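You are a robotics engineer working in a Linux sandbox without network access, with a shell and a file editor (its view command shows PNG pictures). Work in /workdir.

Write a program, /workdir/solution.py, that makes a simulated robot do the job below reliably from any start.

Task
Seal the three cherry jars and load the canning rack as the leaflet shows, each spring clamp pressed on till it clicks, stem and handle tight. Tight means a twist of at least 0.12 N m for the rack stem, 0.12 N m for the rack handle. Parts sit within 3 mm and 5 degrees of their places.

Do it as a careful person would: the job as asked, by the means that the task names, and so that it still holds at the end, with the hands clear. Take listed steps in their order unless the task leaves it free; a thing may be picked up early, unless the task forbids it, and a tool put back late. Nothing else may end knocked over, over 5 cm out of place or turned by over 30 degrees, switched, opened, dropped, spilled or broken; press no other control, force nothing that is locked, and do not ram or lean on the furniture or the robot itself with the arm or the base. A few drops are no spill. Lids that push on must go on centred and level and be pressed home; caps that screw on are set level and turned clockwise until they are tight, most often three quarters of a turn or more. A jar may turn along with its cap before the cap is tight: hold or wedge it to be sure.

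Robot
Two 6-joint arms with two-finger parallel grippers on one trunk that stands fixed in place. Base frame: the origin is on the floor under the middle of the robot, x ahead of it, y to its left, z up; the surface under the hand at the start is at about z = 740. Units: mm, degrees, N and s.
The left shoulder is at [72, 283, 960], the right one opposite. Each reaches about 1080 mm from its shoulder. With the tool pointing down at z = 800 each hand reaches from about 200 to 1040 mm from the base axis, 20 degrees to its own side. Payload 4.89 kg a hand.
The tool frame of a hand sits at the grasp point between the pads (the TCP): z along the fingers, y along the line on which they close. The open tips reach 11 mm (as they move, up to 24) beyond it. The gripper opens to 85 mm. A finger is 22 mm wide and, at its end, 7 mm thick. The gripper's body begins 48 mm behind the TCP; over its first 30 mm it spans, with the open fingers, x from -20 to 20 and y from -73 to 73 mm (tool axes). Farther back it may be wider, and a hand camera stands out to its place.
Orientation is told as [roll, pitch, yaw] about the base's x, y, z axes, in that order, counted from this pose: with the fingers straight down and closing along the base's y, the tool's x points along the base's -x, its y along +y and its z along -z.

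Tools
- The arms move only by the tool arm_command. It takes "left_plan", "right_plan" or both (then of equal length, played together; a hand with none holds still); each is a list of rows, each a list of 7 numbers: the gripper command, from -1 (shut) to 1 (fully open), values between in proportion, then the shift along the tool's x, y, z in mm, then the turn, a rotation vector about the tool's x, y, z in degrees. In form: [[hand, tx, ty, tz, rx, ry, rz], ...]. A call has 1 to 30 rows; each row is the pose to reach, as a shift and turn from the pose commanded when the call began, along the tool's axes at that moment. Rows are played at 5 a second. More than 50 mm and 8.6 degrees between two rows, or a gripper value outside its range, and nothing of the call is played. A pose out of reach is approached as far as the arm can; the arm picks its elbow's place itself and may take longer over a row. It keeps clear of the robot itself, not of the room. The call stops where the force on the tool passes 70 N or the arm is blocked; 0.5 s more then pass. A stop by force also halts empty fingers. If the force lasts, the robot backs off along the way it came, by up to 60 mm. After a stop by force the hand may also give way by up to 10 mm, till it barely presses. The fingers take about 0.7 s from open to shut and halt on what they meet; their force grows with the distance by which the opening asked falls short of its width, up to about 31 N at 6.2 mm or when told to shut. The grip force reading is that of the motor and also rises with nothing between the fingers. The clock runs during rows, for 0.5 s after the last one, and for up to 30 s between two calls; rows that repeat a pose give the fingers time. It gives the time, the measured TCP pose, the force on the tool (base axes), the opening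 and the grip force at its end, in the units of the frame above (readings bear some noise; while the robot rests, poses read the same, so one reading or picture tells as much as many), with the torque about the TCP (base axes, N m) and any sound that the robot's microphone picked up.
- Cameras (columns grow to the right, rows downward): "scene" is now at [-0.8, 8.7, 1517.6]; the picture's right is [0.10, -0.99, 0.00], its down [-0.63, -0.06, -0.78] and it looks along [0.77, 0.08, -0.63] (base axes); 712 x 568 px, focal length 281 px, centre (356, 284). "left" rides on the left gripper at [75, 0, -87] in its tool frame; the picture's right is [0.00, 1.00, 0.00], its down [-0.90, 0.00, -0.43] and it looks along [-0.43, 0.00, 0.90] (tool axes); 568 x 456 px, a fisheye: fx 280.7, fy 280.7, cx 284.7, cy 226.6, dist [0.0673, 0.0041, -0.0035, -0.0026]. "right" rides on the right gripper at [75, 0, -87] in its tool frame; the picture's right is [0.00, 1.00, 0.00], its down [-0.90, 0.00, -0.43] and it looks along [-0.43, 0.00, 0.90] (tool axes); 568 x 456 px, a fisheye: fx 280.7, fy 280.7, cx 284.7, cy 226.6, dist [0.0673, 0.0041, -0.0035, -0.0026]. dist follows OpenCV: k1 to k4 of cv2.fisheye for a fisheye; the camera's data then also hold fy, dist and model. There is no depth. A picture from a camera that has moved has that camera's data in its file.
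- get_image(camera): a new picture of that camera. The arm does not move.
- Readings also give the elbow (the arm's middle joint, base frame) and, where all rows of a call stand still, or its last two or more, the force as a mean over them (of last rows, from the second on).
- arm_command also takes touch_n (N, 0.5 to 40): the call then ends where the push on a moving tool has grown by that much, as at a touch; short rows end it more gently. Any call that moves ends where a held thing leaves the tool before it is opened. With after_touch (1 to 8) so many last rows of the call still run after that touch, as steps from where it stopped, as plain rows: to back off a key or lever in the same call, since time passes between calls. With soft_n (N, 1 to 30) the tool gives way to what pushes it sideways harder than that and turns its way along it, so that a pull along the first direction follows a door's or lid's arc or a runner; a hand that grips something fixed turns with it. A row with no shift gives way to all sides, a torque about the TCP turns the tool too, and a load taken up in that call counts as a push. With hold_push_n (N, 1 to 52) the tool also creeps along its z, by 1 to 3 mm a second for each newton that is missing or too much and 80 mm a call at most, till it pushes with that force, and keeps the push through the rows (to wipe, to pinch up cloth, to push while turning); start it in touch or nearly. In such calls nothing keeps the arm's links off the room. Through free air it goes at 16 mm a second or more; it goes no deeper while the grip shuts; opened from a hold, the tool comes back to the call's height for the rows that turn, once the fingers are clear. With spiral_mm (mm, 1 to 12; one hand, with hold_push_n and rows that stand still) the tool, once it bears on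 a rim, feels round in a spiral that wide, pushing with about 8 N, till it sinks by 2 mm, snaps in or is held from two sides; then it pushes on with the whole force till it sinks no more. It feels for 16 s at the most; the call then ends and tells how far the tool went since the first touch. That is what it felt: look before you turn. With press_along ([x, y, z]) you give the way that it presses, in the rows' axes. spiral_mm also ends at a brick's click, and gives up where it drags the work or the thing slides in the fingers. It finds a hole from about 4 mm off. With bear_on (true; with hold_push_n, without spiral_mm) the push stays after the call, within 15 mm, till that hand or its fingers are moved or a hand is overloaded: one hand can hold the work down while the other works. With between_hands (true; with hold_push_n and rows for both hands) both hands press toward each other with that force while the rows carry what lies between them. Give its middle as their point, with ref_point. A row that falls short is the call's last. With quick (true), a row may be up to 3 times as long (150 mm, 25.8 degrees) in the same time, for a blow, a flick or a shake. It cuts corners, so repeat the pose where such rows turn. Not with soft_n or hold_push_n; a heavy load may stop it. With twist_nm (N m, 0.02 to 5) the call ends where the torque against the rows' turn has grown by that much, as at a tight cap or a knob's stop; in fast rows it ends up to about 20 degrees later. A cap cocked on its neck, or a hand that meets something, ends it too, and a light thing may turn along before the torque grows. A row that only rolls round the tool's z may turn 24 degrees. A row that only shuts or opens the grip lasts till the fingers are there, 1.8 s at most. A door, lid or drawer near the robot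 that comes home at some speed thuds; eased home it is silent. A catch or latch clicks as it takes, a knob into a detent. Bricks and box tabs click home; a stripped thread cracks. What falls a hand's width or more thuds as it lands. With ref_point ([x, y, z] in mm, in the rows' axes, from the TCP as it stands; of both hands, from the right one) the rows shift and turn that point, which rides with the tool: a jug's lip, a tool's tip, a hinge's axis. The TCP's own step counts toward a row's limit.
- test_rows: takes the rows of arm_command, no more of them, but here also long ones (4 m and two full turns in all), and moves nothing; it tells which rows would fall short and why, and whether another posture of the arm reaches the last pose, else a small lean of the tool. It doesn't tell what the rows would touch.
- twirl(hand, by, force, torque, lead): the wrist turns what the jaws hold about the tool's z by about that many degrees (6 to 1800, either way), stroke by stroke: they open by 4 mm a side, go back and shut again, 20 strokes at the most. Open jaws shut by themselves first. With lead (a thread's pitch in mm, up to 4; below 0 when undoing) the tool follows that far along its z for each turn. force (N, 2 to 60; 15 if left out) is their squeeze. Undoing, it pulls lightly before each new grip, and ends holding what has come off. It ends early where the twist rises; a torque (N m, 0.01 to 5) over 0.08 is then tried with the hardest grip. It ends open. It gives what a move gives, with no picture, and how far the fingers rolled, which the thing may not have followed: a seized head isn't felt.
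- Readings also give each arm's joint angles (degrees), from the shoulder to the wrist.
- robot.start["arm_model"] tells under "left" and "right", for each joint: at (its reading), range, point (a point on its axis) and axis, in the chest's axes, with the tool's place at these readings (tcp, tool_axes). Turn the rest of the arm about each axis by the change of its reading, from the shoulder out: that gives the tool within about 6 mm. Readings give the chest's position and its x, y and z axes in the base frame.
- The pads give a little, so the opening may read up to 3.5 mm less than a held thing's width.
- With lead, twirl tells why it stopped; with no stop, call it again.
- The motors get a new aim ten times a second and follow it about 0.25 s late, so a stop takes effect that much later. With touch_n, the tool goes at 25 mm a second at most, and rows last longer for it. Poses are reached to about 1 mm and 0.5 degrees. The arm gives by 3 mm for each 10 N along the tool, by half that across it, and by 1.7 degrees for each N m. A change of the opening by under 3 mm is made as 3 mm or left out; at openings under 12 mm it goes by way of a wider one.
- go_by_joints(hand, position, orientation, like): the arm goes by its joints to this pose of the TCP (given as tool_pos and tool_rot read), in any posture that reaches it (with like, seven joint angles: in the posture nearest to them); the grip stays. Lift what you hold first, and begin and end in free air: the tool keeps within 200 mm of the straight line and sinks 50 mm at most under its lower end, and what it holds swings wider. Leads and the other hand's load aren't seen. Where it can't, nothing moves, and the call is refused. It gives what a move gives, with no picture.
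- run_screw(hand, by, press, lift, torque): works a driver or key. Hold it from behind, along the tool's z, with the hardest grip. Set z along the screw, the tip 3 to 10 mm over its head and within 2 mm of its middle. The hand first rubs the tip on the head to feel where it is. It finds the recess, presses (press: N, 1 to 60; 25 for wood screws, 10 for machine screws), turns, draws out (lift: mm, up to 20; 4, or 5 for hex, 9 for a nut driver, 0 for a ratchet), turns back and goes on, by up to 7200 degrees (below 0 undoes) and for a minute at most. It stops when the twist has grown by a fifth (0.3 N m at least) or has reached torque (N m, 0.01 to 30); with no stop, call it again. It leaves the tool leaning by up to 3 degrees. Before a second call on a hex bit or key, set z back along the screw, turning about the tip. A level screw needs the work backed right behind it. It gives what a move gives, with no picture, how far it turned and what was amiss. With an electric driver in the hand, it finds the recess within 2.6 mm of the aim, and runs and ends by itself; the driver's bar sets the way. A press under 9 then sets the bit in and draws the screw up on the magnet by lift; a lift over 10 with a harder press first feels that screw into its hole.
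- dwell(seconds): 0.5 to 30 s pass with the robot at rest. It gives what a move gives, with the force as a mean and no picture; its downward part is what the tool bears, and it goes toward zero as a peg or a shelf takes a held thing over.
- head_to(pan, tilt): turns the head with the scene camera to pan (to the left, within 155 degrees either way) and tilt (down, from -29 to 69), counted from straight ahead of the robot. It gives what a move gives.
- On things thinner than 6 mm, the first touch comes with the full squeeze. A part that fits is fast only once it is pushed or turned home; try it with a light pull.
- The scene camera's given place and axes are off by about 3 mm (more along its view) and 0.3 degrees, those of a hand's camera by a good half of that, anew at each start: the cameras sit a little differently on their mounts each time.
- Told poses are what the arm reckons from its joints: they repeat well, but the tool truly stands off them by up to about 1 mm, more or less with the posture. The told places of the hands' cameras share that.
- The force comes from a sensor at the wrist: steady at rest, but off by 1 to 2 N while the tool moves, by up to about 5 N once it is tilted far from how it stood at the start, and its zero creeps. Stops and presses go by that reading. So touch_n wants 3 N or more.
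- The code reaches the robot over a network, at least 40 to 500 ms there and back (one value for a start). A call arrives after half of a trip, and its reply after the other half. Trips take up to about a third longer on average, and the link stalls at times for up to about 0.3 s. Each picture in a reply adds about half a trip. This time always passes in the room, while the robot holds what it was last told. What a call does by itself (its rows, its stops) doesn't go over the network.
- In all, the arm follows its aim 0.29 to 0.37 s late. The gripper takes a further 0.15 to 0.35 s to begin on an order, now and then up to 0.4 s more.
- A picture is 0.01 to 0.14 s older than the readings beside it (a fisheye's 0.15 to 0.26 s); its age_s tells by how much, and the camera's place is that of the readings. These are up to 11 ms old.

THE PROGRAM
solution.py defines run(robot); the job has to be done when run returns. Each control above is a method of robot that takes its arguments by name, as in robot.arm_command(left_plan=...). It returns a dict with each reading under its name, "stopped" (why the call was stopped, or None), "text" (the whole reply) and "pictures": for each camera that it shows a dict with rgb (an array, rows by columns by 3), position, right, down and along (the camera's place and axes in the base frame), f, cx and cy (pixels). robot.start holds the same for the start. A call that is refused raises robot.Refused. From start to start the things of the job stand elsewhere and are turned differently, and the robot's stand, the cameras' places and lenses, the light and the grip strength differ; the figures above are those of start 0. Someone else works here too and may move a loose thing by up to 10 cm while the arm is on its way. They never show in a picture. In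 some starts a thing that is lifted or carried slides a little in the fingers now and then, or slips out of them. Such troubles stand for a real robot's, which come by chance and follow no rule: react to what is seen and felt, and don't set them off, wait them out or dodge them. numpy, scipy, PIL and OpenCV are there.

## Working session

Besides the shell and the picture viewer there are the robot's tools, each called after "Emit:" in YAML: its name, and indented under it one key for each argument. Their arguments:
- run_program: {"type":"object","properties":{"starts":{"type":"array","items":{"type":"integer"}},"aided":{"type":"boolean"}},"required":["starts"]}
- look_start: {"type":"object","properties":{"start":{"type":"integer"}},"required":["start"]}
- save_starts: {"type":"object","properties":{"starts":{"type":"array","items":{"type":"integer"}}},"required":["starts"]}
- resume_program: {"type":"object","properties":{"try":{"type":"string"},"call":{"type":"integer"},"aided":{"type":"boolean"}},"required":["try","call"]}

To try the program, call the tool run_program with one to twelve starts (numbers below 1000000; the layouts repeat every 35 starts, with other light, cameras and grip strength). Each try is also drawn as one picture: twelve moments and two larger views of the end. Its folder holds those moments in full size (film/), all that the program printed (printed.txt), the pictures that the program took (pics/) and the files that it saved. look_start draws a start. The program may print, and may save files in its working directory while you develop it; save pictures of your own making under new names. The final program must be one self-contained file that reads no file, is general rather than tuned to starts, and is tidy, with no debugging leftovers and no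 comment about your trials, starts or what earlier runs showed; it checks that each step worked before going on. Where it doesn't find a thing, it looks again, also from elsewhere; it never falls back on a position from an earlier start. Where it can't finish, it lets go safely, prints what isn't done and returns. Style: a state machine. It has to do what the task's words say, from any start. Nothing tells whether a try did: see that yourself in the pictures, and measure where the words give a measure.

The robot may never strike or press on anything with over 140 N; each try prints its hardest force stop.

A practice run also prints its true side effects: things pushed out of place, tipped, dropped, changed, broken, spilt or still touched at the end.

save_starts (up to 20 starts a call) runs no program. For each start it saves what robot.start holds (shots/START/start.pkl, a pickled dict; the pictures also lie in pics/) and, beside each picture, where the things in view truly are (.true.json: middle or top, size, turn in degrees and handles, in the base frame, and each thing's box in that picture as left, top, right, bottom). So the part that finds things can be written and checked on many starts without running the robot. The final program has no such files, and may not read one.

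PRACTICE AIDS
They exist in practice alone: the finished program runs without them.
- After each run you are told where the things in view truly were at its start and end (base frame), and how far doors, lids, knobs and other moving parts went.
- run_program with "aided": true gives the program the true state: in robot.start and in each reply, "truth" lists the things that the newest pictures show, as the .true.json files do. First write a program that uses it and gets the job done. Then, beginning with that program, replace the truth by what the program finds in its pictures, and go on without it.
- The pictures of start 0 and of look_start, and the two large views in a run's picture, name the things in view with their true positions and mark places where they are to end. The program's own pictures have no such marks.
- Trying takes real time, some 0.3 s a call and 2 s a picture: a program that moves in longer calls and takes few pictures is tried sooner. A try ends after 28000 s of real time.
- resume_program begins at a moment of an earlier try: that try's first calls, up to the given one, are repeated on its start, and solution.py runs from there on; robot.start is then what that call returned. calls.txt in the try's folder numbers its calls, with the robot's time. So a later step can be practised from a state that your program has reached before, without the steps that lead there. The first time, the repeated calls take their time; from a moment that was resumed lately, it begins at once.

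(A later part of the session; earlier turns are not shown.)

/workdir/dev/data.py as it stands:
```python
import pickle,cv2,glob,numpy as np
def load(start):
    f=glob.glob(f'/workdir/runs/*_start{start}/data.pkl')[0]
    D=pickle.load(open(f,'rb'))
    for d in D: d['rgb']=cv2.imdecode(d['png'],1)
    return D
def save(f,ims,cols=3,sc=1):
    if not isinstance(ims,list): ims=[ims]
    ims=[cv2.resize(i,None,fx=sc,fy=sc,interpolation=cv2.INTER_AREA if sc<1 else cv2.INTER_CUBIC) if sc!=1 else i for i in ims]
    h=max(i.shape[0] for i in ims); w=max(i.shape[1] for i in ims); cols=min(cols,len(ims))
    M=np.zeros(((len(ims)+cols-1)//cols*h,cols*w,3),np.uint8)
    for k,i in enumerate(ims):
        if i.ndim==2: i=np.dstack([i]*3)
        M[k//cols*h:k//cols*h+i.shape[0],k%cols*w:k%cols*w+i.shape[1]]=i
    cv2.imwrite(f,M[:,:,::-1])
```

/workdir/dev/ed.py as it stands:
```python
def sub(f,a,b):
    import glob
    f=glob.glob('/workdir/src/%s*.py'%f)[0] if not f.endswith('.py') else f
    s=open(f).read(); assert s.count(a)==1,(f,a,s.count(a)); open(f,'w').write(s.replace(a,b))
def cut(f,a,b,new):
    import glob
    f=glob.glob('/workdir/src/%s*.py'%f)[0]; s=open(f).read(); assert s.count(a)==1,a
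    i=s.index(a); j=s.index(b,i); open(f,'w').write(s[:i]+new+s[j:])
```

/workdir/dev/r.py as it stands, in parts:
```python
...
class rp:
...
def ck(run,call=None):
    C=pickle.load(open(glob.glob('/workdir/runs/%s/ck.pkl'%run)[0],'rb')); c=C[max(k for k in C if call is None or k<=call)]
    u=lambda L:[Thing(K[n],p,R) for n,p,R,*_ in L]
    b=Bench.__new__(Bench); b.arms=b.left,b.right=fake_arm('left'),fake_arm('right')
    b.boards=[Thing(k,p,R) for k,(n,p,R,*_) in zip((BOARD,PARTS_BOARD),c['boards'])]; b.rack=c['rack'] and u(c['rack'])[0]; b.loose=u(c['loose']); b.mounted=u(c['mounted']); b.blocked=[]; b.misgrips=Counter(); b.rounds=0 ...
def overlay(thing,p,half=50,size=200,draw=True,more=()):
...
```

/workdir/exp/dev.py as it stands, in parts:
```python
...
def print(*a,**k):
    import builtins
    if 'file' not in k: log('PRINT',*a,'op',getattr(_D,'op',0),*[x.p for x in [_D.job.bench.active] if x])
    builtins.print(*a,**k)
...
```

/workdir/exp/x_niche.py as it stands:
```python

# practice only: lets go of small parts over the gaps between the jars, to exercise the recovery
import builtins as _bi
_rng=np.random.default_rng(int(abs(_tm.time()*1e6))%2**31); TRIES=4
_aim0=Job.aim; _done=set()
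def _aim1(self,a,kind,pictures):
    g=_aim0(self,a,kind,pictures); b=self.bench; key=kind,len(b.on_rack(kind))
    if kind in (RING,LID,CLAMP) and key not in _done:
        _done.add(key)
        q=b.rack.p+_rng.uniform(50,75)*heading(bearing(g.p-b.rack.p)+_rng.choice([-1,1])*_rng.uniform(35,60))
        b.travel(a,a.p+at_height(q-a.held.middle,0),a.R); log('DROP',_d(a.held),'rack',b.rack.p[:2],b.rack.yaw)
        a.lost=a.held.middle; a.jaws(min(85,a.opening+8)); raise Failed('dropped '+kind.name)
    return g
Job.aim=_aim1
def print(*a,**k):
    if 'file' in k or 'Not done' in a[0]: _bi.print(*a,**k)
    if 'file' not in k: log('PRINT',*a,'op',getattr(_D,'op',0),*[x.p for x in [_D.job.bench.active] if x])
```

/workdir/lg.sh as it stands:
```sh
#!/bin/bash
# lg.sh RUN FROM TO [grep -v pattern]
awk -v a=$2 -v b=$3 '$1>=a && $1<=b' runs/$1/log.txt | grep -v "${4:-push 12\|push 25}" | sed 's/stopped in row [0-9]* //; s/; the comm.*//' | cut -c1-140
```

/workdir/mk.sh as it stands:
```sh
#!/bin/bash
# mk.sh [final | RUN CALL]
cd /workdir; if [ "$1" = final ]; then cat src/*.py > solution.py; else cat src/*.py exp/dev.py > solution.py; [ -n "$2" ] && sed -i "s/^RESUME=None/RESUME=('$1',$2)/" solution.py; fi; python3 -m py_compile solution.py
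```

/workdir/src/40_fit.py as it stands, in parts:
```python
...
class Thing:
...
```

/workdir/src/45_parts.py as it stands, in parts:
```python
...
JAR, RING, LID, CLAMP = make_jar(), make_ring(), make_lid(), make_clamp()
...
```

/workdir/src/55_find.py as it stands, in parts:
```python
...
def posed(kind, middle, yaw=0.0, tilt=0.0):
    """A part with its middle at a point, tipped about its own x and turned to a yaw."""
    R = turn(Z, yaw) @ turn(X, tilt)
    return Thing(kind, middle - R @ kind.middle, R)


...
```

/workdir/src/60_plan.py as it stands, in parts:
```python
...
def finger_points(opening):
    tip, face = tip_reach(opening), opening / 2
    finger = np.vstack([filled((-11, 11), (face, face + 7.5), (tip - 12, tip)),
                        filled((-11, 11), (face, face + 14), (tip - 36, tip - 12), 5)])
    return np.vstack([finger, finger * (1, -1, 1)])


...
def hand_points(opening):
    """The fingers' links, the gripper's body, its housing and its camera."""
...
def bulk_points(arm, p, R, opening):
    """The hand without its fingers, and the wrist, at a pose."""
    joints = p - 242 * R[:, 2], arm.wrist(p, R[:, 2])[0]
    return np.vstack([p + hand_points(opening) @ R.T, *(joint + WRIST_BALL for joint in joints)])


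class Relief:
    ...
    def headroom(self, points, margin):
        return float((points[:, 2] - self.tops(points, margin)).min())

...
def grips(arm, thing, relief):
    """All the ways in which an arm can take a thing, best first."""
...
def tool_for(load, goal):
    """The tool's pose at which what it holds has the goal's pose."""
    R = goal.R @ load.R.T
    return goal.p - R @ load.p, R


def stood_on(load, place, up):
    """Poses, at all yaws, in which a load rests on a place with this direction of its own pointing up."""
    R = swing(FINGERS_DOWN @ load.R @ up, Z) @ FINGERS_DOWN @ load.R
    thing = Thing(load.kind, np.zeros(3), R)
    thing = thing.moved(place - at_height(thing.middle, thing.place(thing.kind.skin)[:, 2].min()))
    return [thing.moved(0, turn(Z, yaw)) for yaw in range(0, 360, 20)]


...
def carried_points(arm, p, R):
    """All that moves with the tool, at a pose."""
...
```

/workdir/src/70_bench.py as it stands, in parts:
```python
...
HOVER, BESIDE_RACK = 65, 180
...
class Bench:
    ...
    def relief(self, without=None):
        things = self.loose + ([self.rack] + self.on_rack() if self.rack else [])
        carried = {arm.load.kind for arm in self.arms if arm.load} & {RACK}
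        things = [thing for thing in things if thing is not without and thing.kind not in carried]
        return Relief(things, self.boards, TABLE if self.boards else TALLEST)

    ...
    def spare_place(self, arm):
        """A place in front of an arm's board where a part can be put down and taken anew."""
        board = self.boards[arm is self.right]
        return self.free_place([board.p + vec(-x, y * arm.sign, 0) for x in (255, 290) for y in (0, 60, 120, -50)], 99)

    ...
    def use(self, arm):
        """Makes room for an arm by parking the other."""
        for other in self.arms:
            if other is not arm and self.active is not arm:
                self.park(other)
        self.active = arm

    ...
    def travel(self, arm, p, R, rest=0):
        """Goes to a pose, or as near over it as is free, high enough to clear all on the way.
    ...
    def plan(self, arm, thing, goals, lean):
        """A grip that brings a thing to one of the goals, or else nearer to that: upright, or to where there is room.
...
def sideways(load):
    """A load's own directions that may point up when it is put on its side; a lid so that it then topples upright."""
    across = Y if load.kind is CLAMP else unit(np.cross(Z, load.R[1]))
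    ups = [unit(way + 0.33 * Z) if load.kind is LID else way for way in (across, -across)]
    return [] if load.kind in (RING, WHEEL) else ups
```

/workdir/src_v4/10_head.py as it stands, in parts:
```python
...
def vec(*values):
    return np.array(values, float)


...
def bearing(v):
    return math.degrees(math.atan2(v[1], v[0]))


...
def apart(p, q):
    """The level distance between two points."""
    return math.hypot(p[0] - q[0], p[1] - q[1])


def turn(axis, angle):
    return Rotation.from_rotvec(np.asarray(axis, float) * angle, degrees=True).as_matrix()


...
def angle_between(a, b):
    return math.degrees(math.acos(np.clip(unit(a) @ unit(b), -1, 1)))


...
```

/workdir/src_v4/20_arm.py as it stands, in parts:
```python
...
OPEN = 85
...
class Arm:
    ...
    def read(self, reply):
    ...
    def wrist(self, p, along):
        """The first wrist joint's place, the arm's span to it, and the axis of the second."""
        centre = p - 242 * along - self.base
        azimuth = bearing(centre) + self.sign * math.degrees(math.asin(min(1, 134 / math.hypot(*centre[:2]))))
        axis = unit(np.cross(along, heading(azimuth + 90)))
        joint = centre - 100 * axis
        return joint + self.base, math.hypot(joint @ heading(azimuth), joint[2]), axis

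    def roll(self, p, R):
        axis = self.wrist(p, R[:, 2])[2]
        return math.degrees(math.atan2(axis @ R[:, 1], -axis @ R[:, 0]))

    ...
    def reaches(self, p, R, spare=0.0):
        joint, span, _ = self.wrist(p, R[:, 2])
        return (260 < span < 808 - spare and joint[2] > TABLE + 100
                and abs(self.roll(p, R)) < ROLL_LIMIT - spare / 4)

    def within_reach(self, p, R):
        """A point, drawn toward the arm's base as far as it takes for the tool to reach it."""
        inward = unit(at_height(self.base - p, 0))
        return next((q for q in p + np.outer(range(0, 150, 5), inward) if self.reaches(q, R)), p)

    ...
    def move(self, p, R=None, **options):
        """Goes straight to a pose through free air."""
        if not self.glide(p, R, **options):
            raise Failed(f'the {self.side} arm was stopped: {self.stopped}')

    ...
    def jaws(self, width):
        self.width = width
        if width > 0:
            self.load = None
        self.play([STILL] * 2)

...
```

View /workdir/v/a.png

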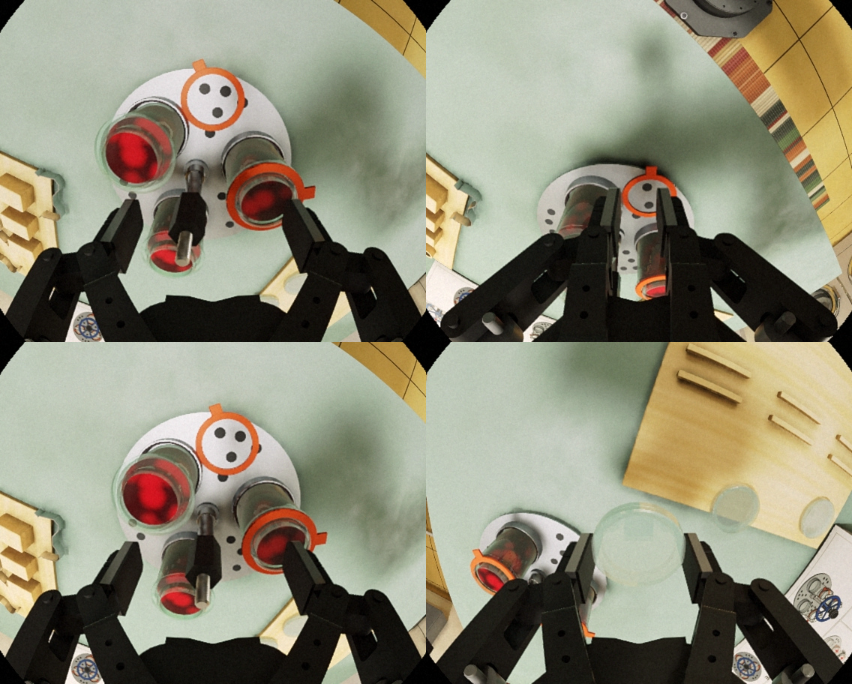

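```bash
cd /workdir/dev; cat > t34.py <<'EOF'
exec(open('r.py').read())
b=ck('030_start98',1265); lid=Thing(LID,vec(567.2,354.4,751),turn(X,180)); b.loose=[t for t in b.loose if apart(t.middle,lid.middle)>30]+[lid]
rel=b.relief(without=lid); G=grips(b.left,lid,rel); place=b.spare_place(b.left); arm=b.left
g,up=[(g,up) for g in G for up in sideways(g.load) if angle_between(g.load.R@up,-Z)<55][0]
for goal in stood_on(g.load,place,up)[::2]:
    p,R=tool_for(g.load,goal); f=p+finger_points(g.hold.opening)@R.T
    print(p,round(bearing(R[:,2])),'t%.0f'%goal.tilt,'reach',arm.reaches(p,R,6),arm.wrist(p,R[:,2])[0],round(arm.wrist(p,R[:,2])[1]),'roll %.0f'%arm.roll(p,R),'bulk %.1f'%rel.headroom(bulk_points(arm,p,R,68),8),'f %.1f'%rel.headroom(f,2), 'hand %.1f'%rel.headroom(p+hand_points(68)@R.T,8))
EOF
python3 t34.py
```

```text
[512.5 474.  773. ] 0 t72 reach False [266.  426.2 847.4] 193 roll 29 bulk 3.2 f 14.3 hand 3.2
[517.  461.4 773. ] 40 t72 reach False [304.  325.7 842.1] 254 roll -19 bulk 3.2 f 14.3 hand 3.2
[528.7 454.7 773. ] 80 t72 reach True [396.5 268.7 901.5] 349 roll -78 bulk 3.2 f 14.3 hand 3.2
[541.9 457.  773. ] 120 t72 reach True [555.5 288.6 973.1] 495 roll -134 bulk 3.2 f 14.3 hand 3.2
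[550.5 467.3 773. ] 160 t72 reach True [668.5 389.8 993.6] 595 roll -161 bulk -4.7 f 14.3 hand -4.7
[550.5 480.7 773. ] -160 t72 reach False [677.3 524.6 997.9] 613 roll -179 bulk 3.2 f 14.3 hand 3.2
[541.9 491.  773. ] -120 t72 reach True [586.6 622.6 994.9] 549 roll 164 bulk 3.2 f 14.3 hand 3.2
[528.7 493.3 773. ] -80 t72 reach True [441.2 627.6 980.2] 413 roll 141 bulk 3.2 f 14.3 hand 3.2
[517.  486.6 773. ] -40 t72 reach False [309.1 531.2 925.9] 240 roll 96 bulk 3.2 f 14.3 hand 3.2
```

```bash
cd /workdir/dev; cat > e9.py <<'EOF'
from ed import sub,cut
sub('60','for lean in (0, 6, -6, 12, -12, 20, -20, 28, -28, 35, -35, 45, -45, 55, -55):','for lean in LEANS:')
sub('60','''SLIDES = {JAR''','''LEANS = sorted({sign * lean for lean in (0, 6, 12, 20, 28, 35, 45, 55, 61) for sign in (1, -1)}, key=abs)
SLIDES = {JAR''')
sub('45','(3, 1.5), gap=6, mounts=False)]','(3, 1.5), gap=6, lean=61, mounts=False)]')
sub('60','-38 < ahead < 13','-28 < ahead < 13')
sub('60','''def carried_points(arm, p, R):
    """All that moves with the tool, at a pose."""
    opening = round(arm.opening)
''','''def carried_points(arm, p, R, opening=None):
    """All that moves with the tool, at a pose."""
    opening = round(arm.opening if opening is None else opening)
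''')
sub('70','''    def come_to_rack(''','''    def set_jaws(self, arm, width):
        """Opens or shuts an empty hand, which first goes up if the fingers could meet something."""
        if arm.width != width:
            swept = np.vstack([carried_points(arm, arm.p, arm.R, opening) for opening in np.linspace(arm.opening, width, 4)])
            rise = 10 - self.relief().headroom(swept, 10)
            if rise > 2:
                arm.move(arm.within_reach(arm.p + rise * Z, arm.R))
            arm.jaws(width)

    def come_to_rack(''')
sub('70','''        self.use(arm)
        arm.jaws(OPEN)
        xs''','''        self.use(arm)
        self.set_jaws(arm, OPEN)
        xs''')
sub('70','''        arm.jaws(OPEN)
        self.rounds''','''        self.set_jaws(arm, OPEN)
        self.rounds''')
sub('70','''        if arm.width != OPEN:
            arm.jaws(OPEN)
''','''        self.set_jaws(arm, OPEN)
''')
sub('70','''        if arm.width != grip.hold.opening:
            arm.jaws(grip.hold.opening)
''','''        self.set_jaws(arm, grip.hold.opening)
''')
sub('70','''        arm.jaws(0)
        self.travel(arm, p + HOVER''','''        self.set_jaws(arm, 0)
        self.travel(arm, p + HOVER''')
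sub('80','''        arm.jaws(0)
        R = min(''','''        self.bench.set_jaws(arm, 0)
        R = min(''')
sub('80','''        arm.jaws(hold.opening)
        for stroke''','''        bench.set_jaws(arm, hold.opening)
        for stroke''')
EOF
python3 e9.py; cat > t34.py <<'EOF'
exec(open('r.py').read())
b=ck('030_start98',1265)
for xy in ((567,354,751),(735,87,751),(800,240,759),(925,267,759),(500,47,751),(690,-40,751)):
    lid=Thing(LID,vec(*xy),turn(X,180)); old=b.loose; b.loose=[t for t in b.loose if apart(t.middle,lid.middle)>30]+[lid]
    try:
        g,up=b.plan(b.left,lid,[lid],21); print(xy,'lean %.0f'%angle_between(g.R[:,2],-Z),round(bearing(g.R[:,2])),round(g.cost),up,'%.0f'%angle_between(g.load.R@up,-Z))
    except Failed as e: print(xy,e)
    b.loose=old
EOF
python3 t34.py; ../lg.sh 2>/dev/null; cd ..; ./lg.sh 030_start98 515 530 push | cut -c1-140
```

```text
(567, 354, 751) lean 61 -90 42 [ 0.  -0.9  0.3] 47
(735, 87, 751) lean 61 -120 50 [ 0.5 -0.8  0.3] 47
(800, 240, 759) lean 61 90 45 [0.  0.9 0.3] 47
(925, 267, 759) lean 61 75 46 [-0.2  0.9  0.3] 47
(500, 47, 751) lean 61 30 67 [-0.8  0.5  0.3] 47
(690, -40, 751) there is no room to take the lid
 519  seen #12 ring [497.7  52.1 744.7] t10 y106 s2.14
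 524  seen #13 ring [497.7  52.3 744.7] t10 y106 s1.98
 524 GRASP ring hold 0 lean 12 cost 56 roll 55
 527   touch [483.1 100.6 765.6] short 0.2
 528   STOP (left hand): the held thing left the tool
 528 PRINT While laying the rings on: the fingers did not close on the ring. op 0.0 [483.1 100.6 765.5]
 529 == RINGS t 936
```

```bash
cd /workdir; sed -i 's/TRIES=4/TRIES=6/; s/if kind in (RING,LID,CLAMP) and key not in _done:/if kind in (LID,CLAMP) and key[1]!=1 and key not in _done:/' exp/x_niche.py; ./mk.sh && cat exp/x_niche.py >> solution.py; python3 -m py_compile solution.py
```

```text
(no output)
```

Emit:
run_program:
  starts: [107,113,116,118]
  aided: true

```text
start 107: the program ran to its end; ended at 1975 s after 1376 calls; force stops 0; side effects: none; picture: runs/031_start107/film.png
truly, at the start (base frame, mm): canning rack middle [834.0, -64.0, 752.0], turned -98.0 degrees; cherry jar middle [737.0, 145.0, 785.0], turned 176.0 degrees; rubber ring middle [721.0, 255.0, 757.0], turned -180.0 degrees; glass lid middle [596.0, 302.0, 745.0], turned -84.0 degrees; cherry jar middle [822.0, 377.0, 785.0], turned -90.0 degrees; rubber ring middle [821.0, 255.0, 757.0], turned -180.0 degrees; glass lid middle [825.0, 167.0, 753.0], turned -90.0 degrees; cherry jar middle [989.0, 365.0, 782.0], turned -40.0 degrees; rubber ring middle [921.0, 255.0, 757.0], turned -180.0 degrees; glass lid middle [925.0, 114.0, 751.0], turned 170.0 degrees; retainer wheel middle [701.0, -388.0, 754.0], turned -96.0 degrees; spring clamp middle [756.0, -258.0, 755.0], turned -106.0 degrees; spring clamp middle [840.0, -354.0, 755.0], turned 160.0 degrees; spring clamp middle [979.0, -350.0, 754.0], turned -138.0 degrees; rack stem middle [925.0, -260.0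, 802.0], turned -90.0 degrees; rack handle middle [932.0, -457.0, 764.0], turned -5.0 degrees
truly, at the end (base frame, mm): canning rack middle [606.0, -40.0, 752.0], turned -155.0 degrees; cherry jar middle [582.0, 9.0, 784.0], turned 149.0 degrees; rubber ring middle [581.0, 12.0, 814.0], turned 116.0 degrees; glass lid middle [583.0, 9.0, 821.0], turned -167.0 degrees; cherry jar middle [574.0, -86.0, 784.0], turned -138.0 degrees; rubber ring middle [571.0, -90.0, 814.0], turned -125.0 degrees; glass lid middle [661.0, -47.0, 821.0], turned -65.0 degrees; cherry jar middle [660.0, -46.0, 784.0], turned -78.0 degrees; rubber ring middle [663.0, -47.0, 814.0], turned -5.0 degrees; glass lid middle [574.0, -87.0, 821.0], turned 145.0 degrees; retainer wheel middle [701.0, -388.0, 754.0], turned -96.0 degrees; spring clamp middle [756.0, -258.0, 755.0], turned -106.0 degrees; spring clamp middle [582.0, 9.0, 820.0], turned -155.0 degrees; spring clamp middle [574.0, -86.0, 820.0], turned -155.0 degrees; rack stem middle [606.0, -40.0, 806.0], turned -75.0 degrees; rack handle middle [932.0, -457.0, 764.0], turned -5.0 degrees
Not done: setting the clamps on, pressing the clamps home, putting the wheel on, setting the handle on, screwing the handle tight, checking the loaded rack

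start 113: the program ran to its end; ended at 2529 s after 1742 calls; force stops 0; side effects: none; picture: runs/031_start113/film.png
truly, at the start (base frame, mm): canning rack middle [822.0, 42.0, 752.0], turned 77.0 degrees; cherry jar middle [597.0, 390.0, 777.0], turned -46.0 degrees; rubber ring middle [721.0, 355.0, 757.0], turned 180.0 degrees; glass lid middle [623.0, 477.0, 745.0], turned -96.0 degrees; cherry jar middle [789.0, 443.0, 785.0], turned 78.0 degrees; rubber ring middle [821.0, 355.0, 757.0], turned 180.0 degrees; glass lid middle [810.0, 215.0, 751.0], turned -144.0 degrees; cherry jar middle [964.0, 469.0, 785.0], turned -112.0 degrees; rubber ring middle [921.0, 355.0, 757.0], turned 180.0 degrees; glass lid middle [933.0, 228.0, 753.0], turned 119.0 degrees; retainer wheel middle [700.0, -330.0, 754.0], turned 97.0 degrees; spring clamp middle [714.0, -128.0, 755.0], turned 146.0 degrees; spring clamp middle [856.0, -349.0, 755.0], turned -104.0 degrees; spring clamp middle [863.0, -235.0, 755.0], turned 96.0 degrees; rack stem middle [925.0, -160.0, 802.0], turned -90.0 degrees; rack handle middle [883.0, -107.0, 764.0], turned -167.0 degrees
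truly, at the end (base frame, mm): canning rack middle [603.0, 59.0, 752.0], turned 87.0 degrees; cherry jar middle [574.0, 13.0, 784.0], turned -131.0 degrees; rubber ring middle [572.0, 9.0, 814.0], turned -125.0 degrees; glass lid middle [658.0, 55.0, 821.0], turned -170.0 degrees; cherry jar middle [659.0, 55.0, 784.0], turned 15.0 degrees; rubber ring middle [662.0, 55.0, 814.0], turned -3.0 degrees; glass lid middle [579.0, 107.0, 821.0], turned 16.0 degrees; cherry jar middle [579.0, 107.0, 784.0], turned -87.0 degrees; rubber ring middle [577.0, 110.0, 814.0], turned 116.0 degrees; glass lid middle [573.0, 12.0, 821.0], turned 94.0 degrees; retainer wheel middle [697.0, -331.0, 754.0], turned 98.0 degrees; spring clamp middle [574.0, 13.0, 820.0], turned -33.0 degrees; spring clamp middle [481.0, -201.0, 758.0], turned 160.0 degrees; spring clamp middle [659.0, 55.0, 820.0], turned 148.0 degrees; rack stem middle [603.0, 59.0, 806.0], turned -73.0 degrees; rack handle middle [878.0, -106.0, 764.0], turned -166.0 degrees
Not done: setting the clamps on, pressing the clamps home, putting the wheel on, setting the handle on, screwing the handle tight, checking the loaded rack

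start 116: the program ran to its end; ended at 4133 s after 2328 calls; force stops 0; side effects: none; picture: runs/031_start116/film.png
truly, at the start (base frame, mm): canning rack middle [816.0, 100.0, 752.0], turned 9.0 degrees; cherry jar middle [588.0, 449.0, 777.0], turned -150.0 degrees; rubber ring middle [771.0, 405.0, 757.0], turned 180.0 degrees; glass lid middle [775.0, 317.0, 753.0], turned -90.0 degrees; cherry jar middle [858.0, 487.0, 785.0], turned 83.0 degrees; rubber ring middle [871.0, 405.0, 757.0], turned 180.0 degrees; glass lid middle [875.0, 317.0, 753.0], turned -90.0 degrees; cherry jar middle [983.0, 525.0, 785.0], turned -97.0 degrees; rubber ring middle [971.0, 405.0, 757.0], turned 180.0 degrees; glass lid middle [975.0, 317.0, 753.0], turned -90.0 degrees; retainer wheel middle [812.0, -222.0, 754.0], turned -91.0 degrees; spring clamp middle [747.0, -136.0, 755.0], turned 172.0 degrees; spring clamp middle [1011.0, -190.0, 755.0], turned 144.0 degrees; spring clamp middle [954.0, -293.0, 755.0], turned 178.0 degrees; rack stem middle [973.0, -94.0, 802.0], turned -91.0 degrees; rack handle middle [924.0, -230.0, 764.0], turned -112.0 degrees
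truly, at the end (base frame, mm): canning rack middle [652.0, 118.0, 752.0], turned -27.0 degrees; cherry jar middle [622.0, 164.0, 784.0], turned 177.0 degrees; rubber ring middle [619.0, 168.0, 814.0], turned 126.0 degrees; glass lid middle [708.0, 119.0, 821.0], turned 114.0 degrees; cherry jar middle [627.0, 69.0, 784.0], turned 42.0 degrees; rubber ring middle [625.0, 64.0, 814.0], turned -118.0 degrees; glass lid middle [626.0, 69.0, 821.0], turned -111.0 degrees; cherry jar middle [708.0, 120.0, 784.0], turned -122.0 degrees; rubber ring middle [711.0, 120.0, 814.0], turned 3.0 degrees; glass lid middle [622.0, 165.0, 821.0], turned -27.0 degrees; retainer wheel middle [812.0, -222.0, 754.0], turned -91.0 degrees; spring clamp middle [622.0, 164.0, 820.0], turned 33.0 degrees; spring clamp middle [627.0, 69.0, 820.0], turned -147.0 degrees; spring clamp middle [710.0, 76.0, 765.0], turned -148.0 degrees; rack stem middle [652.0, 118.0, 806.0], turned 64.0 degrees; rack handle middle [924.0, -230.0, 764.0], turned -112.0 degrees
Not done: setting the clamps on, pressing the clamps home, putting the wheel on, setting the handle on, screwing the handle tight, checking the loaded rack

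start 118: the program ran to its end; ended at 2354 s after 1451 calls; force stops 0; side effects: none; picture: runs/031_start118/film.png
truly, at the start (base frame, mm): canning rack middle [793.0, 112.0, 752.0], turned 9.0 degrees; cherry jar middle [507.0, 379.0, 777.0], turned -164.0 degrees; rubber ring middle [721.0, 405.0, 757.0], turned 180.0 degrees; glass lid middle [749.0, 308.0, 753.0], turned -180.0 degrees; cherry jar middle [783.0, 509.0, 785.0], turned 2.0 degrees; rubber ring middle [821.0, 405.0, 757.0], turned 180.0 degrees; glass lid middle [825.0, 317.0, 753.0], turned -90.0 degrees; cherry jar middle [911.0, 529.0, 785.0], turned 54.0 degrees; rubber ring middle [921.0, 405.0, 757.0], turned 180.0 degrees; glass lid middle [898.0, 320.0, 753.0], turned -92.0 degrees; retainer wheel middle [748.0, -324.0, 753.0], turned 174.0 degrees; spring clamp middle [727.0, -194.0, 755.0], turned -75.0 degrees; spring clamp middle [828.0, -139.0, 755.0], turned -17.0 degrees; spring clamp middle [872.0, -51.0, 753.0], turned 122.0 degrees; rack stem middle [925.0, -110.0, 802.0], turned -90.0 degrees; rack handle middle [876.0, -220.0, 764.0], turned 174.0 degrees
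truly, at the end (base frame, mm): canning rack middle [606.0, 110.0, 752.0], turned -35.0 degrees; cherry jar middle [582.0, 159.0, 784.0], turned 167.0 degrees; rubber ring middle [580.0, 163.0, 814.0], turned 116.0 degrees; glass lid middle [582.0, 160.0, 821.0], turned 117.0 degrees; cherry jar middle [575.0, 64.0, 784.0], turned -58.0 degrees; rubber ring middle [572.0, 61.0, 814.0], turned -125.0 degrees; glass lid middle [575.0, 63.0, 821.0], turned -123.0 degrees; cherry jar middle [660.0, 106.0, 784.0], turned -31.0 degrees; rubber ring middle [664.0, 106.0, 814.0], turned -3.0 degrees; glass lid middle [660.0, 105.0, 821.0], turned -164.0 degrees; retainer wheel middle [606.0, 110.0, 844.0], turned -154.0 degrees; spring clamp middle [660.0, 106.0, 820.0], turned -154.0 degrees; spring clamp middle [575.0, 64.0, 820.0], turned 25.0 degrees; spring clamp middle [582.0, 159.0, 820.0], turned 26.0 degrees; rack stem middle [606.0, 110.0, 806.0], turned -115.0 degrees; rack handle middle [606.0, 110.0, 867.0], turned -165.0 degrees
```

```bash
cd /workdir; ls -la --time-style=full-iso runs/031_*/log.txt | cut -c30-; for s in 107 113 116 118; do echo "== $s"; grep 'DROP\|DRAG\|dragged\|PRINT\|doorstep\|FAILED\|BAD\|find #[2-9][0-9]\|find #[1-9][0-9][0-9]\|END\|GRASP clamp\|GRASP lid hold 1\|HEARD\|release clamp' runs/031_start$s/log.txt | sed 's/PRINT While [a-z ]*:/P/' | cut -c1-130; done
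```

```text
2 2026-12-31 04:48:44.937919036 +0000 runs/031_start107/log.txt
7 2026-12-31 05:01:30.265951316 +0000 runs/031_start113/log.txt
0 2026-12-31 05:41:25.790052355 +0000 runs/031_start116/log.txt
4 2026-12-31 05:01:07.916219920 +0000 runs/031_start118/log.txt
== 107
 451 DROP lid [553.9 -18.  839.5] t0 y-50 s0.00 rack [604.4 -41.1] 114.79
 452 P dropped lid. op 55.7 [553.8 -18.  861.1]
 462 find #91-94 lid 1 171@502,-43,751
 560  insert FAILED
 723  insert FAILED
 724 P the lid does not go into its place. op 56.1 [579.6  10.3 877.6]
 767 GRASP lid hold 1 lean 61 cost 42 roll -26
 792 find #118-121 lid 1 149@550,191,746
 888 DROP lid [635.1 -99.8 839.7] t0 y10 s0.00 rack [604.7 -40.8] 114.79
 889   HEARD : thud
 889 P dropped lid. op 56.1 [635.  -99.8 862.1]
 899 find #142-145 lid 1 190@637,-99,752
 916 DRAG lid [637.7 -99.1 746.7] t1 y-2 s2.08
 923  dragged [ 661.7 -140.   840.8]
 981 P there is no room to take the clamp. op 56.1 [ 805.3 -257.8  826.1]
 990 find #163-166 clamp 1 137@753,-257,755
1009 GRASP clamp hold 1 lean 45 cost 34 roll -55
1019  release clamp [ 571.2 -284.9  740.6] t0 y150 s0.00 lean 45 F [ 0.6  0.8 -0.6]
1028 GRASP clamp hold 0 lean 0 cost 8 roll 30
1051 DROP clamp [544.  -22.7 842.8] t0 y-155 s0.00 rack [606.6 -40.8] 114.81
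1052 P dropped clamp. op 14.1 [544.  -22.7 891. ]
1063 find #179-182 clamp 1 158@506,-77,751
1084 GRASP clamp hold 4 lean 55 cost 77 roll -74
1095  release clamp [ 571.  -284.5  740.2] t0 y150 s0.00 lean 35 F [-0.1  0.9 -0.5]
1104 GRASP clamp hold 0 lean 0 cost 8 roll -142
1120  release clamp [583.3   8.9 810.6] t0 y25 s0.00 lean 0 F [ 0.4  0.1 -1.3]
1130   HEARD : snap
1139 P there is no room to take the clamp. op 0.0 [ 800.7 -235.2  825.1]
1148 find #199-202 clamp 1 146@753,-257,755
1170 GRASP clamp hold 4 lean 45 cost 61 roll -135
1181  release clamp [ 571.4 -284.8  740. ] t0 y-170 s0.00 lean 35 F [-0.3  1.  -0.2]
1190 GRASP clamp hold 0 lean 0 cost 8 roll -17
1208  release clamp [575.1 -86.3 803.1] t0 y-156 s0.00 lean 0 F [0.2 0.7 0.6]
1219   HEARD : snap
1228 P there is no room to take the clamp. op 0.0 [ 800.9 -235.2  826.7]
1237 find #220-223 clamp 1 143@753,-257,755 94@673,-109,758
1253 P there is no room to take the clamp. op 0.0 [ 800.8 -235.2  826.1]
1262 find #231-234 clamp 1 142@753,-257,755
1278 P there is no room to take the clamp. op 0.0 [ 800.4 -235.9  825.7]
1287 find #242-245 clamp 1 144@753,-257,755
1303 P there is no room to take the clamp. op 0.0 [ 800.1 -235.4  827. ]
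1312 find #253-256 clamp 1 154@753,-257,755
1329 P there is no room to take the clamp. op 0.0 [ 800.7 -236.6  826.4]
1338 find #264-267 clamp 1 153@753,-257,755
1354 P there is no room to take the clamp. op 0.0 [ 799.6 -236.1  826. ]
1363 find #275-278 clamp 1 144@753,-257,754
1374 PRINT Not done: setting the clamps on, pressing the clamps home, putting the wheel on, setting the handle on, screwing the ha
1376 END t 1975 pics 284 cpu 258
== 113
 470 DROP lid [532.7  35.8 838.5] t0 y-33 s0.00 rack [602.9  58.5] -123.41
 471 P dropped lid. op 56.0 [532.1  35.5 860.7]
 481 find #92-95 lid 1 207@484,56,749
 505 P the lid is no longer where it was. op 56.0 [427.7  52.3 821.5]
 514 find #105-108 lid 1 166@445,140,746
 550 P the lid slipped out of the fingers. op 55.6 [622.9 476.9 792.6]
 561 find #117-120 lid 1 144@622,476,745
 654  insert FAILED
 805  insert FAILED
 806 P the lid does not go into its place. op 55.6 [574.4  11.6 877.4]
 872 GRASP lid hold 1 lean 61 cost 42 roll 115
 894 P the lid is no longer where it was. op 55.2 [573.3 300.2 840.1]
 903 find #149-152 lid 1 180@566,375,746
 970 DROP lid [550.7  81.6 859.2] t0 y11 s0.00 rack [602.7  58.7] -123.47
 971 P dropped lid. op 55.2 [550.7  81.7 881.6]
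 984 find #170-173 lid 1 184@496,36,750
1004 GRASP lid hold 1 lean 6 cost 15 roll 137
1091  insert FAILED
1234  insert FAILED
1235 P the lid does not go into its place. op 55.6 [579.  109.5 877.4]
1260 GRASP lid hold 1 lean 61 cost 42 roll 29
1284 find #195-198 lid 1 192@553,372,745
1327 GRASP clamp hold 9 lean 0 cost 52 roll 61
1337  release clamp [ 551.5 -249.9  747. ] t90 y131 s0.00 lean 1 F [-0.4 -0.5  0.6]
1346 GRASP clamp hold 1 lean 55 cost 39 roll -11
1356  release clamp [ 567.4 -236.   741. ] t0 y111 s0.00 lean 35 F [ 1.6 -0.7  0.6]
1365 GRASP clamp hold 0 lean 0 cost 8 roll 75
1376 DROP clamp [626.3  -8.3 842.4] t0 y147 s0.00 rack [604.3  58.1] -123.35
1377 P dropped clamp. op 14.0 [625.9  -8.  890.3]
1387 find #216-219 clamp 1 153@632,-52,751
1408 GRASP clamp hold 3 lean 6 cost 28 roll 67
1416  release clamp [ 549.5 -246.6  750.3] t90 y120 s0.00 lean 2 F [ 0.2 -1.1  1.8]
1425 GRASP clamp hold 1 lean 55 cost 39 roll -10
1434  release clamp [ 567.9 -236.   741. ] t0 y110 s0.00 lean 36 F [ 1.  -0.9  1. ]
1443 GRASP clamp hold 0 lean 0 cost 8 roll 76
1458  release clamp [574.1  11.8 803.1] t0 y147 s0.00 lean 0 F [ 0.4 -0.6  1.3]
1468   HEARD : snap
1482 GRASP clamp hold 3 lean 0 cost 20 roll 87
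1497  release clamp [ 547.5 -239.8  747. ] t90 y100 s0.00 lean 0 F [ 0.5 -0.5  0.5]
1506 GRASP clamp hold 1 lean 55 cost 39 roll -2
1516  release clamp [ 567.5 -236.1  744.8] t0 y90 s0.00 lean 35 F [ 0.8 -0.6  0.1]
1525 GRASP clamp hold 0 lean 0 cost 8 roll -84
1540  release clamp [659.8  55.6 803.2] t0 y147 s0.00 lean 0 F [-0.1 -0.3  2.2]
1552   HEARD : snap
1562 GRASP clamp hold 1 lean 45 cost 34 roll 8
1571  release clamp [ 567.4 -236.8  740.9] t0 y-90 s0.00 lean 44 F [-1.6  1.   0.8]
1580 GRASP clamp hold 0 lean 0 cost 8 roll -84
1589   HEARD : thud
1589 P the clamp slipped out of the fingers. op 14.0 [ 583.1 -120.5  922.6]
1601 find #254-257 clamp 1 131@482,-201,755
1617 P there is no room to take the clamp. op 14.0 [ 432.7 -181.   823.8]
1626 find #265-268 clamp 1 134@481,-201,752
1642 P there is no room to take the clamp. op 14.0 [ 433.  -180.9  823.6]
1651 find #276-279 clamp 1 127@481,-201,752
1668 P there is no room to take the clamp. op 14.0 [ 433.3 -180.6  824.1]
1677 find #287-290 clamp 1 126@481,-201,752
1694 P there is no room to take the clamp. op 14.0 [ 433.1 -180.4  824.4]
1703 find #298-301 clamp 1 129@481,-201,752
1719 P there is no room to take the clamp. op 14.0 [ 433.1 -180.   824.1]
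1728 find #309-312 clamp 1 121@481,-201,752
1739 PRINT Not done: setting the clamps on, pressing the clamps home, putting the wheel on, setting the handle on, screwing the ha
1742 END t 2529 pics 318 cpu 319
== 116
 110 P the stem slipped out of the fingers. op 20.0 [830.1  -0.6 893.9]
 120 find #38-41 stem 1 146@792,-7,750
 446 P the ring slipped out of the fingers. op 10.0 [755.  122.  866.3]
 461 find #92-95 ring 1 164@706,128,818
 548 DROP lid [662.5 183.3 851. ] t0 y33 s0.00 rack [652.4 118.4] 122.63
 549 P dropped lid. op 55.9 [662.4 183.2 872.4]
 561 find #112-115 lid 1 198@716,210,750
 604 P the lid slipped out of the fingers. op 55.5 [631.4 296.6 792.3]
 615 find #126-129 lid 1 183@630,298,746
 725  insert FAILED
 899  insert FAILED
 900 P the lid does not go into its place. op 55.5 [628.8  69.8 877.6]
 963 GRASP lid hold 1 lean 61 cost 42 roll 33
 987 find #163-166 lid 1 161@600,424,745
1013 DROP lid [683.5 157.9 871.2] t0 y-13 s0.00 rack [652.5 118.3] 122.6
1014 P dropped lid. op 55.9 [683.9 157.4 893. ]
1027 find #173-176 lid 1 212@680,201,753
1098  insert FAILED
1287  insert FAILED
1288 P the lid does not go into its place. op 55.9 [708.3 121.1 876.9]
1312 GRASP lid hold 1 lean 61 cost 42 roll 33
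1337 find #195-198 lid 1 184@595,421,745
1382 find #207-210 clamp 2 114@646,135,764
1408 find #213-222 clamp 2 137@953,-287,755 94@923,-300,754
1429 find #227-232 clamp 1 
1437 GRASP clamp hold 1 lean 0 cost 12 roll 110
1451  release clamp [ 612.6 -187.7  747.2] t90 y169 s0.00 lean 1 F [0.7 0.4 0.4]
1460 GRASP clamp hold 1 lean 45 cost 34 roll 136
1479  release clamp [ 617.6 -166.4  741.7] t0 y150 s0.00 lean 45 F [0.3 0.2 1.8]
1488 GRASP clamp hold 0 lean 0 cost 8 roll 42
1501 DROP clamp [595.2 126.5 842.8] t0 y-147 s0.00 rack [651.6 119.2] 123.02
1502 P dropped clamp. op 14.1 [594.6 126.5 890.6]
1514 find #242-245 clamp 2 158@519,78,747
1539 find #248-257 clamp 1 135@1012,-185,755 125@698,84,754 115@619,65,752 101@729,60,758
1562 GRASP clamp hold 2 lean 55 cost 56 roll 129
1571  release clamp [ 616.6 -166.9  739.6] t0 y-10 s0.00 lean 35 F [ 1.6  1.  -1.8]
1580 GRASP clamp hold 0 lean 0 cost 8 roll 22
1600  release clamp [622.  165.5 803.4] t0 y33 s0.00 lean 1 F [ 0.2 -0.4  0.5]
1610   HEARD : snap
1622 GRASP clamp hold 1 lean 28 cost 26 roll -51
1632  release clamp [ 606.4 -185.1  746.8] t90 y150 s0.00 lean 28 F [0.6 0.7 1.1]
1641 GRASP clamp hold 1 lean 45 cost 34 roll -30
1652  release clamp [ 617.4 -166.5  741.8] t0 y150 s0.00 lean 45 F [0.7 0.9 1.6]
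1661 GRASP clamp hold 0 lean 0 cost 8 roll 42
1677  release clamp [627.4  69.4 803.2] t0 y-147 s0.00 lean 1 F [1.3 0.3 1.2]
1688   HEARD : snap
1700 GRASP clamp hold 1 lean 0 cost 12 roll -88
1711  release clamp [ 620.4 -187.3  747. ] t90 y-170 s0.00 lean 1 F [0.8 0.2 1.1]
1720 GRASP clamp hold 1 lean 45 cost 35 roll -68
1735  release clamp [ 616.8 -167.   742.4] t0 y150 s0.00 lean 43 F [0.6 1.  2.3]
1744 GRASP clamp hold 0 lean 0 cost 8 roll 41
1757 DROP clamp [711.1  73.7 843.1] t0 y-147 s0.00 rack [651.8 118.9] 122.98
1758 P dropped clamp. op 14.1 [711.3  73.6 891.2]
1769 find #294-297 clamp 1 
1789 find #298-307 clamp 1 103@704,97,762 98@699,122,760 95@649,44,753 90@682,96,761
1818 find #314-319 clamp 1 
1844 find #323-332 clamp 1 98@676,103,755
1862 find #335-340 clamp 1 
1864 P no clamp is to be found. op 14.1 [686.2  89.5 868.4]
1886 find #342-351 clamp 1 104@688,71,764
1904 find #354-359 clamp 1 
1931 find #363-372 clamp 1 98@702,121,757 96@704,98,762 94@683,92,756 94@1035,12,761
1961 find #379-384 clamp 1 117@975,-113,755 97@647,39,823
1974 P no clamp is to be found. op 14.1 [643.7  74.1 868.2]
1996 find #390-399 clamp 1 101@677,105,753 94@653,167,763
2020 find #404-409 clamp 1 
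2048 find #413-422 clamp 1 108@689,70,765 103@717,71,764 90@992,-96,752
2075 find #429-434 clamp 1 93@980,-110,754 90@576,176,804
2086 P no clamp is to be found. op 14.1 [629.8  78.5 868.4]
2107 find #440-449 clamp 1 90@682,96,762
2124 find #452-457 clamp 1 
2151 find #461-470 clamp 1 97@676,105,753
2169 find #473-478 clamp 1 
2171 P no clamp is to be found. op 14.1 [694.4 103.4 868.5]
2193 find #480-489 clamp 1 110@688,70,764 94@646,42,752
2216 find #494-499 clamp 1 
2243 find #503-512 clamp 1 100@702,121,758 95@683,92,755
2268 find #517-522 clamp 1 
2272 P no clamp is to be found. op 14.1 [686.8  90.4 867.5]
2294 find #524-533 clamp 1 127@635,197,758 93@677,104,753
2319 find #538-543 clamp 1 
2326 PRINT Not done: setting the clamps on, pressing the clamps home, putting the wheel on, setting the handle on, screwing the ha
2328 END t 4133 pics 547 cpu 843
== 118
 420 DROP lid [636.  175.1 839.8] t0 y-59 s0.00 rack [602.5 110.8] 121.59
 421   HEARD : thud
 421 P dropped lid. op 55.7 [635.2 175.2 862.1]
 431 find #89-92 lid 1 172@635,174,752
 533 DROP lid [658.7 156.2 838.7] t0 y-28 s0.00 rack [602.6 110.7] 121.57
 534 P dropped lid. op 56.0 [658.8 156.7 860.7]
 544 find #116-119 lid 1 187@665,185,752
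 633  insert FAILED
 776  insert FAILED
 777 P the lid does not go into its place. op 55.7 [655.  111.7 876.9]
 801 GRASP lid hold 1 lean 61 cost 42 roll -47
 829 find #141-144 lid 1 122@556,381,746
 870 GRASP clamp hold 3 lean 0 cost 28 roll 76
 880  release clamp [ 549.  -188.   748.8] t90 y100 s0.00 lean 11 F [0.8 0.8 1. ]
 889 GRASP clamp hold 1 lean 55 cost 39 roll 1
 899  release clamp [ 570.1 -184.1  742.2] t0 y110 s0.00 lean 35 F [ 0.4  1.9 -1.4]
 908 GRASP clamp hold 0 lean 0 cost 8 roll 81
 925 DROP clamp [617.9 178.5 842.9] t0 y-148 s0.00 rack [604.1 109.9] 121.6
 926 P dropped clamp. op 13.9 [617.5 178.3 891.1]
 936 find #162-165 clamp 1 135@692,158,753 94@763,-106,760
 956 GRASP clamp hold 1 lean 6 cost 34 roll -35
 966  release clamp [ 585.5 -170.6  753.5] t90 y-50 s0.00 lean 3 F [-0.3  1.1  0.8]
 975 GRASP clamp hold 1 lean 45 cost 34 roll -35
 984  release clamp [ 569.5 -184.5  740.7] t0 y-30 s0.00 lean 45 F [ 0.5 -0.4  1.3]
 993 GRASP clamp hold 0 lean 0 cost 8 roll 41
1012  release clamp [575.4 157.  802.8] t0 y32 s0.00 lean 0 F [-0.1  1.2  1.2]
1022   HEARD : snap
1034 GRASP clamp hold 9 lean 0 cost 44 roll 36
1044  release clamp [ 573.2 -163.6  746.7] t90 y-10 s0.00 lean 1 F [0.4 1.  0.8]
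1053 GRASP clamp hold 1 lean 55 cost 39 roll 93
1063  release clamp [ 569.1 -184.4  745. ] t0 y30 s0.00 lean 35 F [ 0.3  1.3 -1.6]
1072 GRASP clamp hold 0 lean 0 cost 8 roll -19
1090  release clamp [578.7  62.2 803.1] t0 y32 s0.00 lean 0 F [-0.2  1.6  1.7]
1101   HEARD : snap
1113 GRASP clamp hold 1 lean 45 cost 34 roll -7
1117 P the fingers did not close on the clamp. op 0.0 [ 721.6 -195.8  772.4]
1118 P the right arm was stopped: stopped in row 3 (right hand): the held thing left the tool; the commanded pose is now the measu
1128 find #196-199 clamp 1 109@788,-183,755
1148 GRASP clamp hold 3 lean 0 cost 20 roll -97
1158  release clamp [ 590.8 -180.8  747.3] t90 y-80 s0.00 lean 1 F [0.5 1.2 1.1]
1167 GRASP clamp hold 2 lean 45 cost 38 roll -0
1179  release clamp [ 569.7 -183.9  739.6] t0 y-70 s0.00 lean 45 F [ 0.2 -0.9  3.3]
1188 GRASP clamp hold 0 lean 0 cost 8 roll 81
1201 DROP clamp [651.7  75.9 842.5] t0 y32 s0.00 rack [604.1 109.7] 121.59
1202 P dropped clamp. op 13.9 [652.   75.6 890.6]
1216 find #214-217 clamp 1 173@641,12,749 105@569,29,830
1237 GRASP clamp hold 2 lean 0 cost 35 roll -75
1245  release clamp [ 566.1 -204.9  754. ] t90 y170 s0.00 lean 1 F [0.6 1.9 1.4]
1254 GRASP clamp hold 2 lean 45 cost 38 roll -44
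1264  release clamp [ 569.4 -184.9  740.4] t0 y150 s0.00 lean 45 F [ 1.2  1.5 -1.3]
1273 GRASP clamp hold 0 lean 0 cost 8 roll 41
1290  release clamp [659.7 111.4 803.1] t0 y-148 s0.00 lean 0 F [-0.2  1.9  1.6]
1300   HEARD : snap
1451 END t 2354 pics 251 cpu 235
```

```bash
cd /workdir/dev; grep ' seen\|GRASP' ../runs/031_start107/log.txt | awk '$1>1215 && $1<1260'; grep ' seen\|GRASP' ../runs/031_start113/log.txt | awk '$1>1600 && $1<1645';  grep ' seen\|GRASP\|touch' ../runs/031_start118/log.txt | awk '$1>1100 && $1<1150'; cat > t35.py <<'EOF'
exec(open('r.py').read())
ims=[]
for run,ns,c in (('031_start107',(219,229),(756,-258,755)),('031_start113',(262,264),(481,-201,758)),('031_start116',(294,297),(710,76,765)),('031_start118',(194,195),(727,-194,755))):
    P=rp(run)
    for n in ns:
        p=P[n]; T=[t for t in p.truth if 'clamp' in t['name'] and apart(t['centre'],c)<70]; print(run,n,p.call,[(t['centre'],t['yaw'],t['tilt']) for t in T])
        t=posed(CLAMP,vec(*c)); ims.append(overlay(t,p,75,300,False))
save('/workdir/v/a.png',ims,4)
EOF
python3 t35.py
```

```text
1228  seen #219 clamp [ 772.8 -263.   755. ] t90 y-105 s1.54
1241  seen #225 clamp [ 773.2 -263.3  755. ] t90 y-106 s1.70
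1253  seen #230 clamp [ 772.9 -262.9  755. ] t90 y-105 s1.58
1605  seen #259 clamp [ 481.3 -201.6  773.5] t180 y159 s1.28
1617  seen #264 clamp [ 481.4 -201.7  773.5] t180 y160 s1.40
1630  seen #270 clamp [ 481.3 -201.6  773.5] t180 y160 s1.32
1642  seen #275 clamp [ 481.3 -202.7  773.5] t180 y160 s1.35
1110  seen #194 clamp [ 743.9 -190.5  755. ] t90 y-75 s1.73
1113  seen #195 clamp [ 743.9 -190.5  755. ] t90 y-75 s1.46
1113 GRASP clamp hold 1 lean 45 cost 34 roll -7
1132  seen #201 clamp [ 809.3 -178.1  755. ] t90 y-76 s1.56
1145  seen #206 clamp [ 809.2 -178.   755. ] t90 y-76 s1.54
1148  seen #207 clamp [ 809.  -177.9  755. ] t90 y-75 s1.30
1148 GRASP clamp hold 3 lean 0 cost 20 roll -97
031_start107 219 1228 [([756.0, -258.0, 755.0], -106.0, 90)]
031_start107 229 1250 [([756.0, -258.0, 755.0], -106.0, 90)]
031_start113 262 1612 [([481.0, -201.0, 758.0], 160.0, 180)]
031_start113 264 1617 [([481.0, -201.0, 758.0], 160.0, 180)]
031_start116 294 1762 [([710.0, 76.0, 765.0], -148.0, 0)]
031_start116 297 1769 [([710.0, 76.0, 765.0], -148.0, 0)]
031_start118 194 1110 [([727.0, -194.0, 755.0], -75.0, 90)]
031_start118 195 1113 [([727.0, -194.0, 755.0], -75.0, 90)]
```

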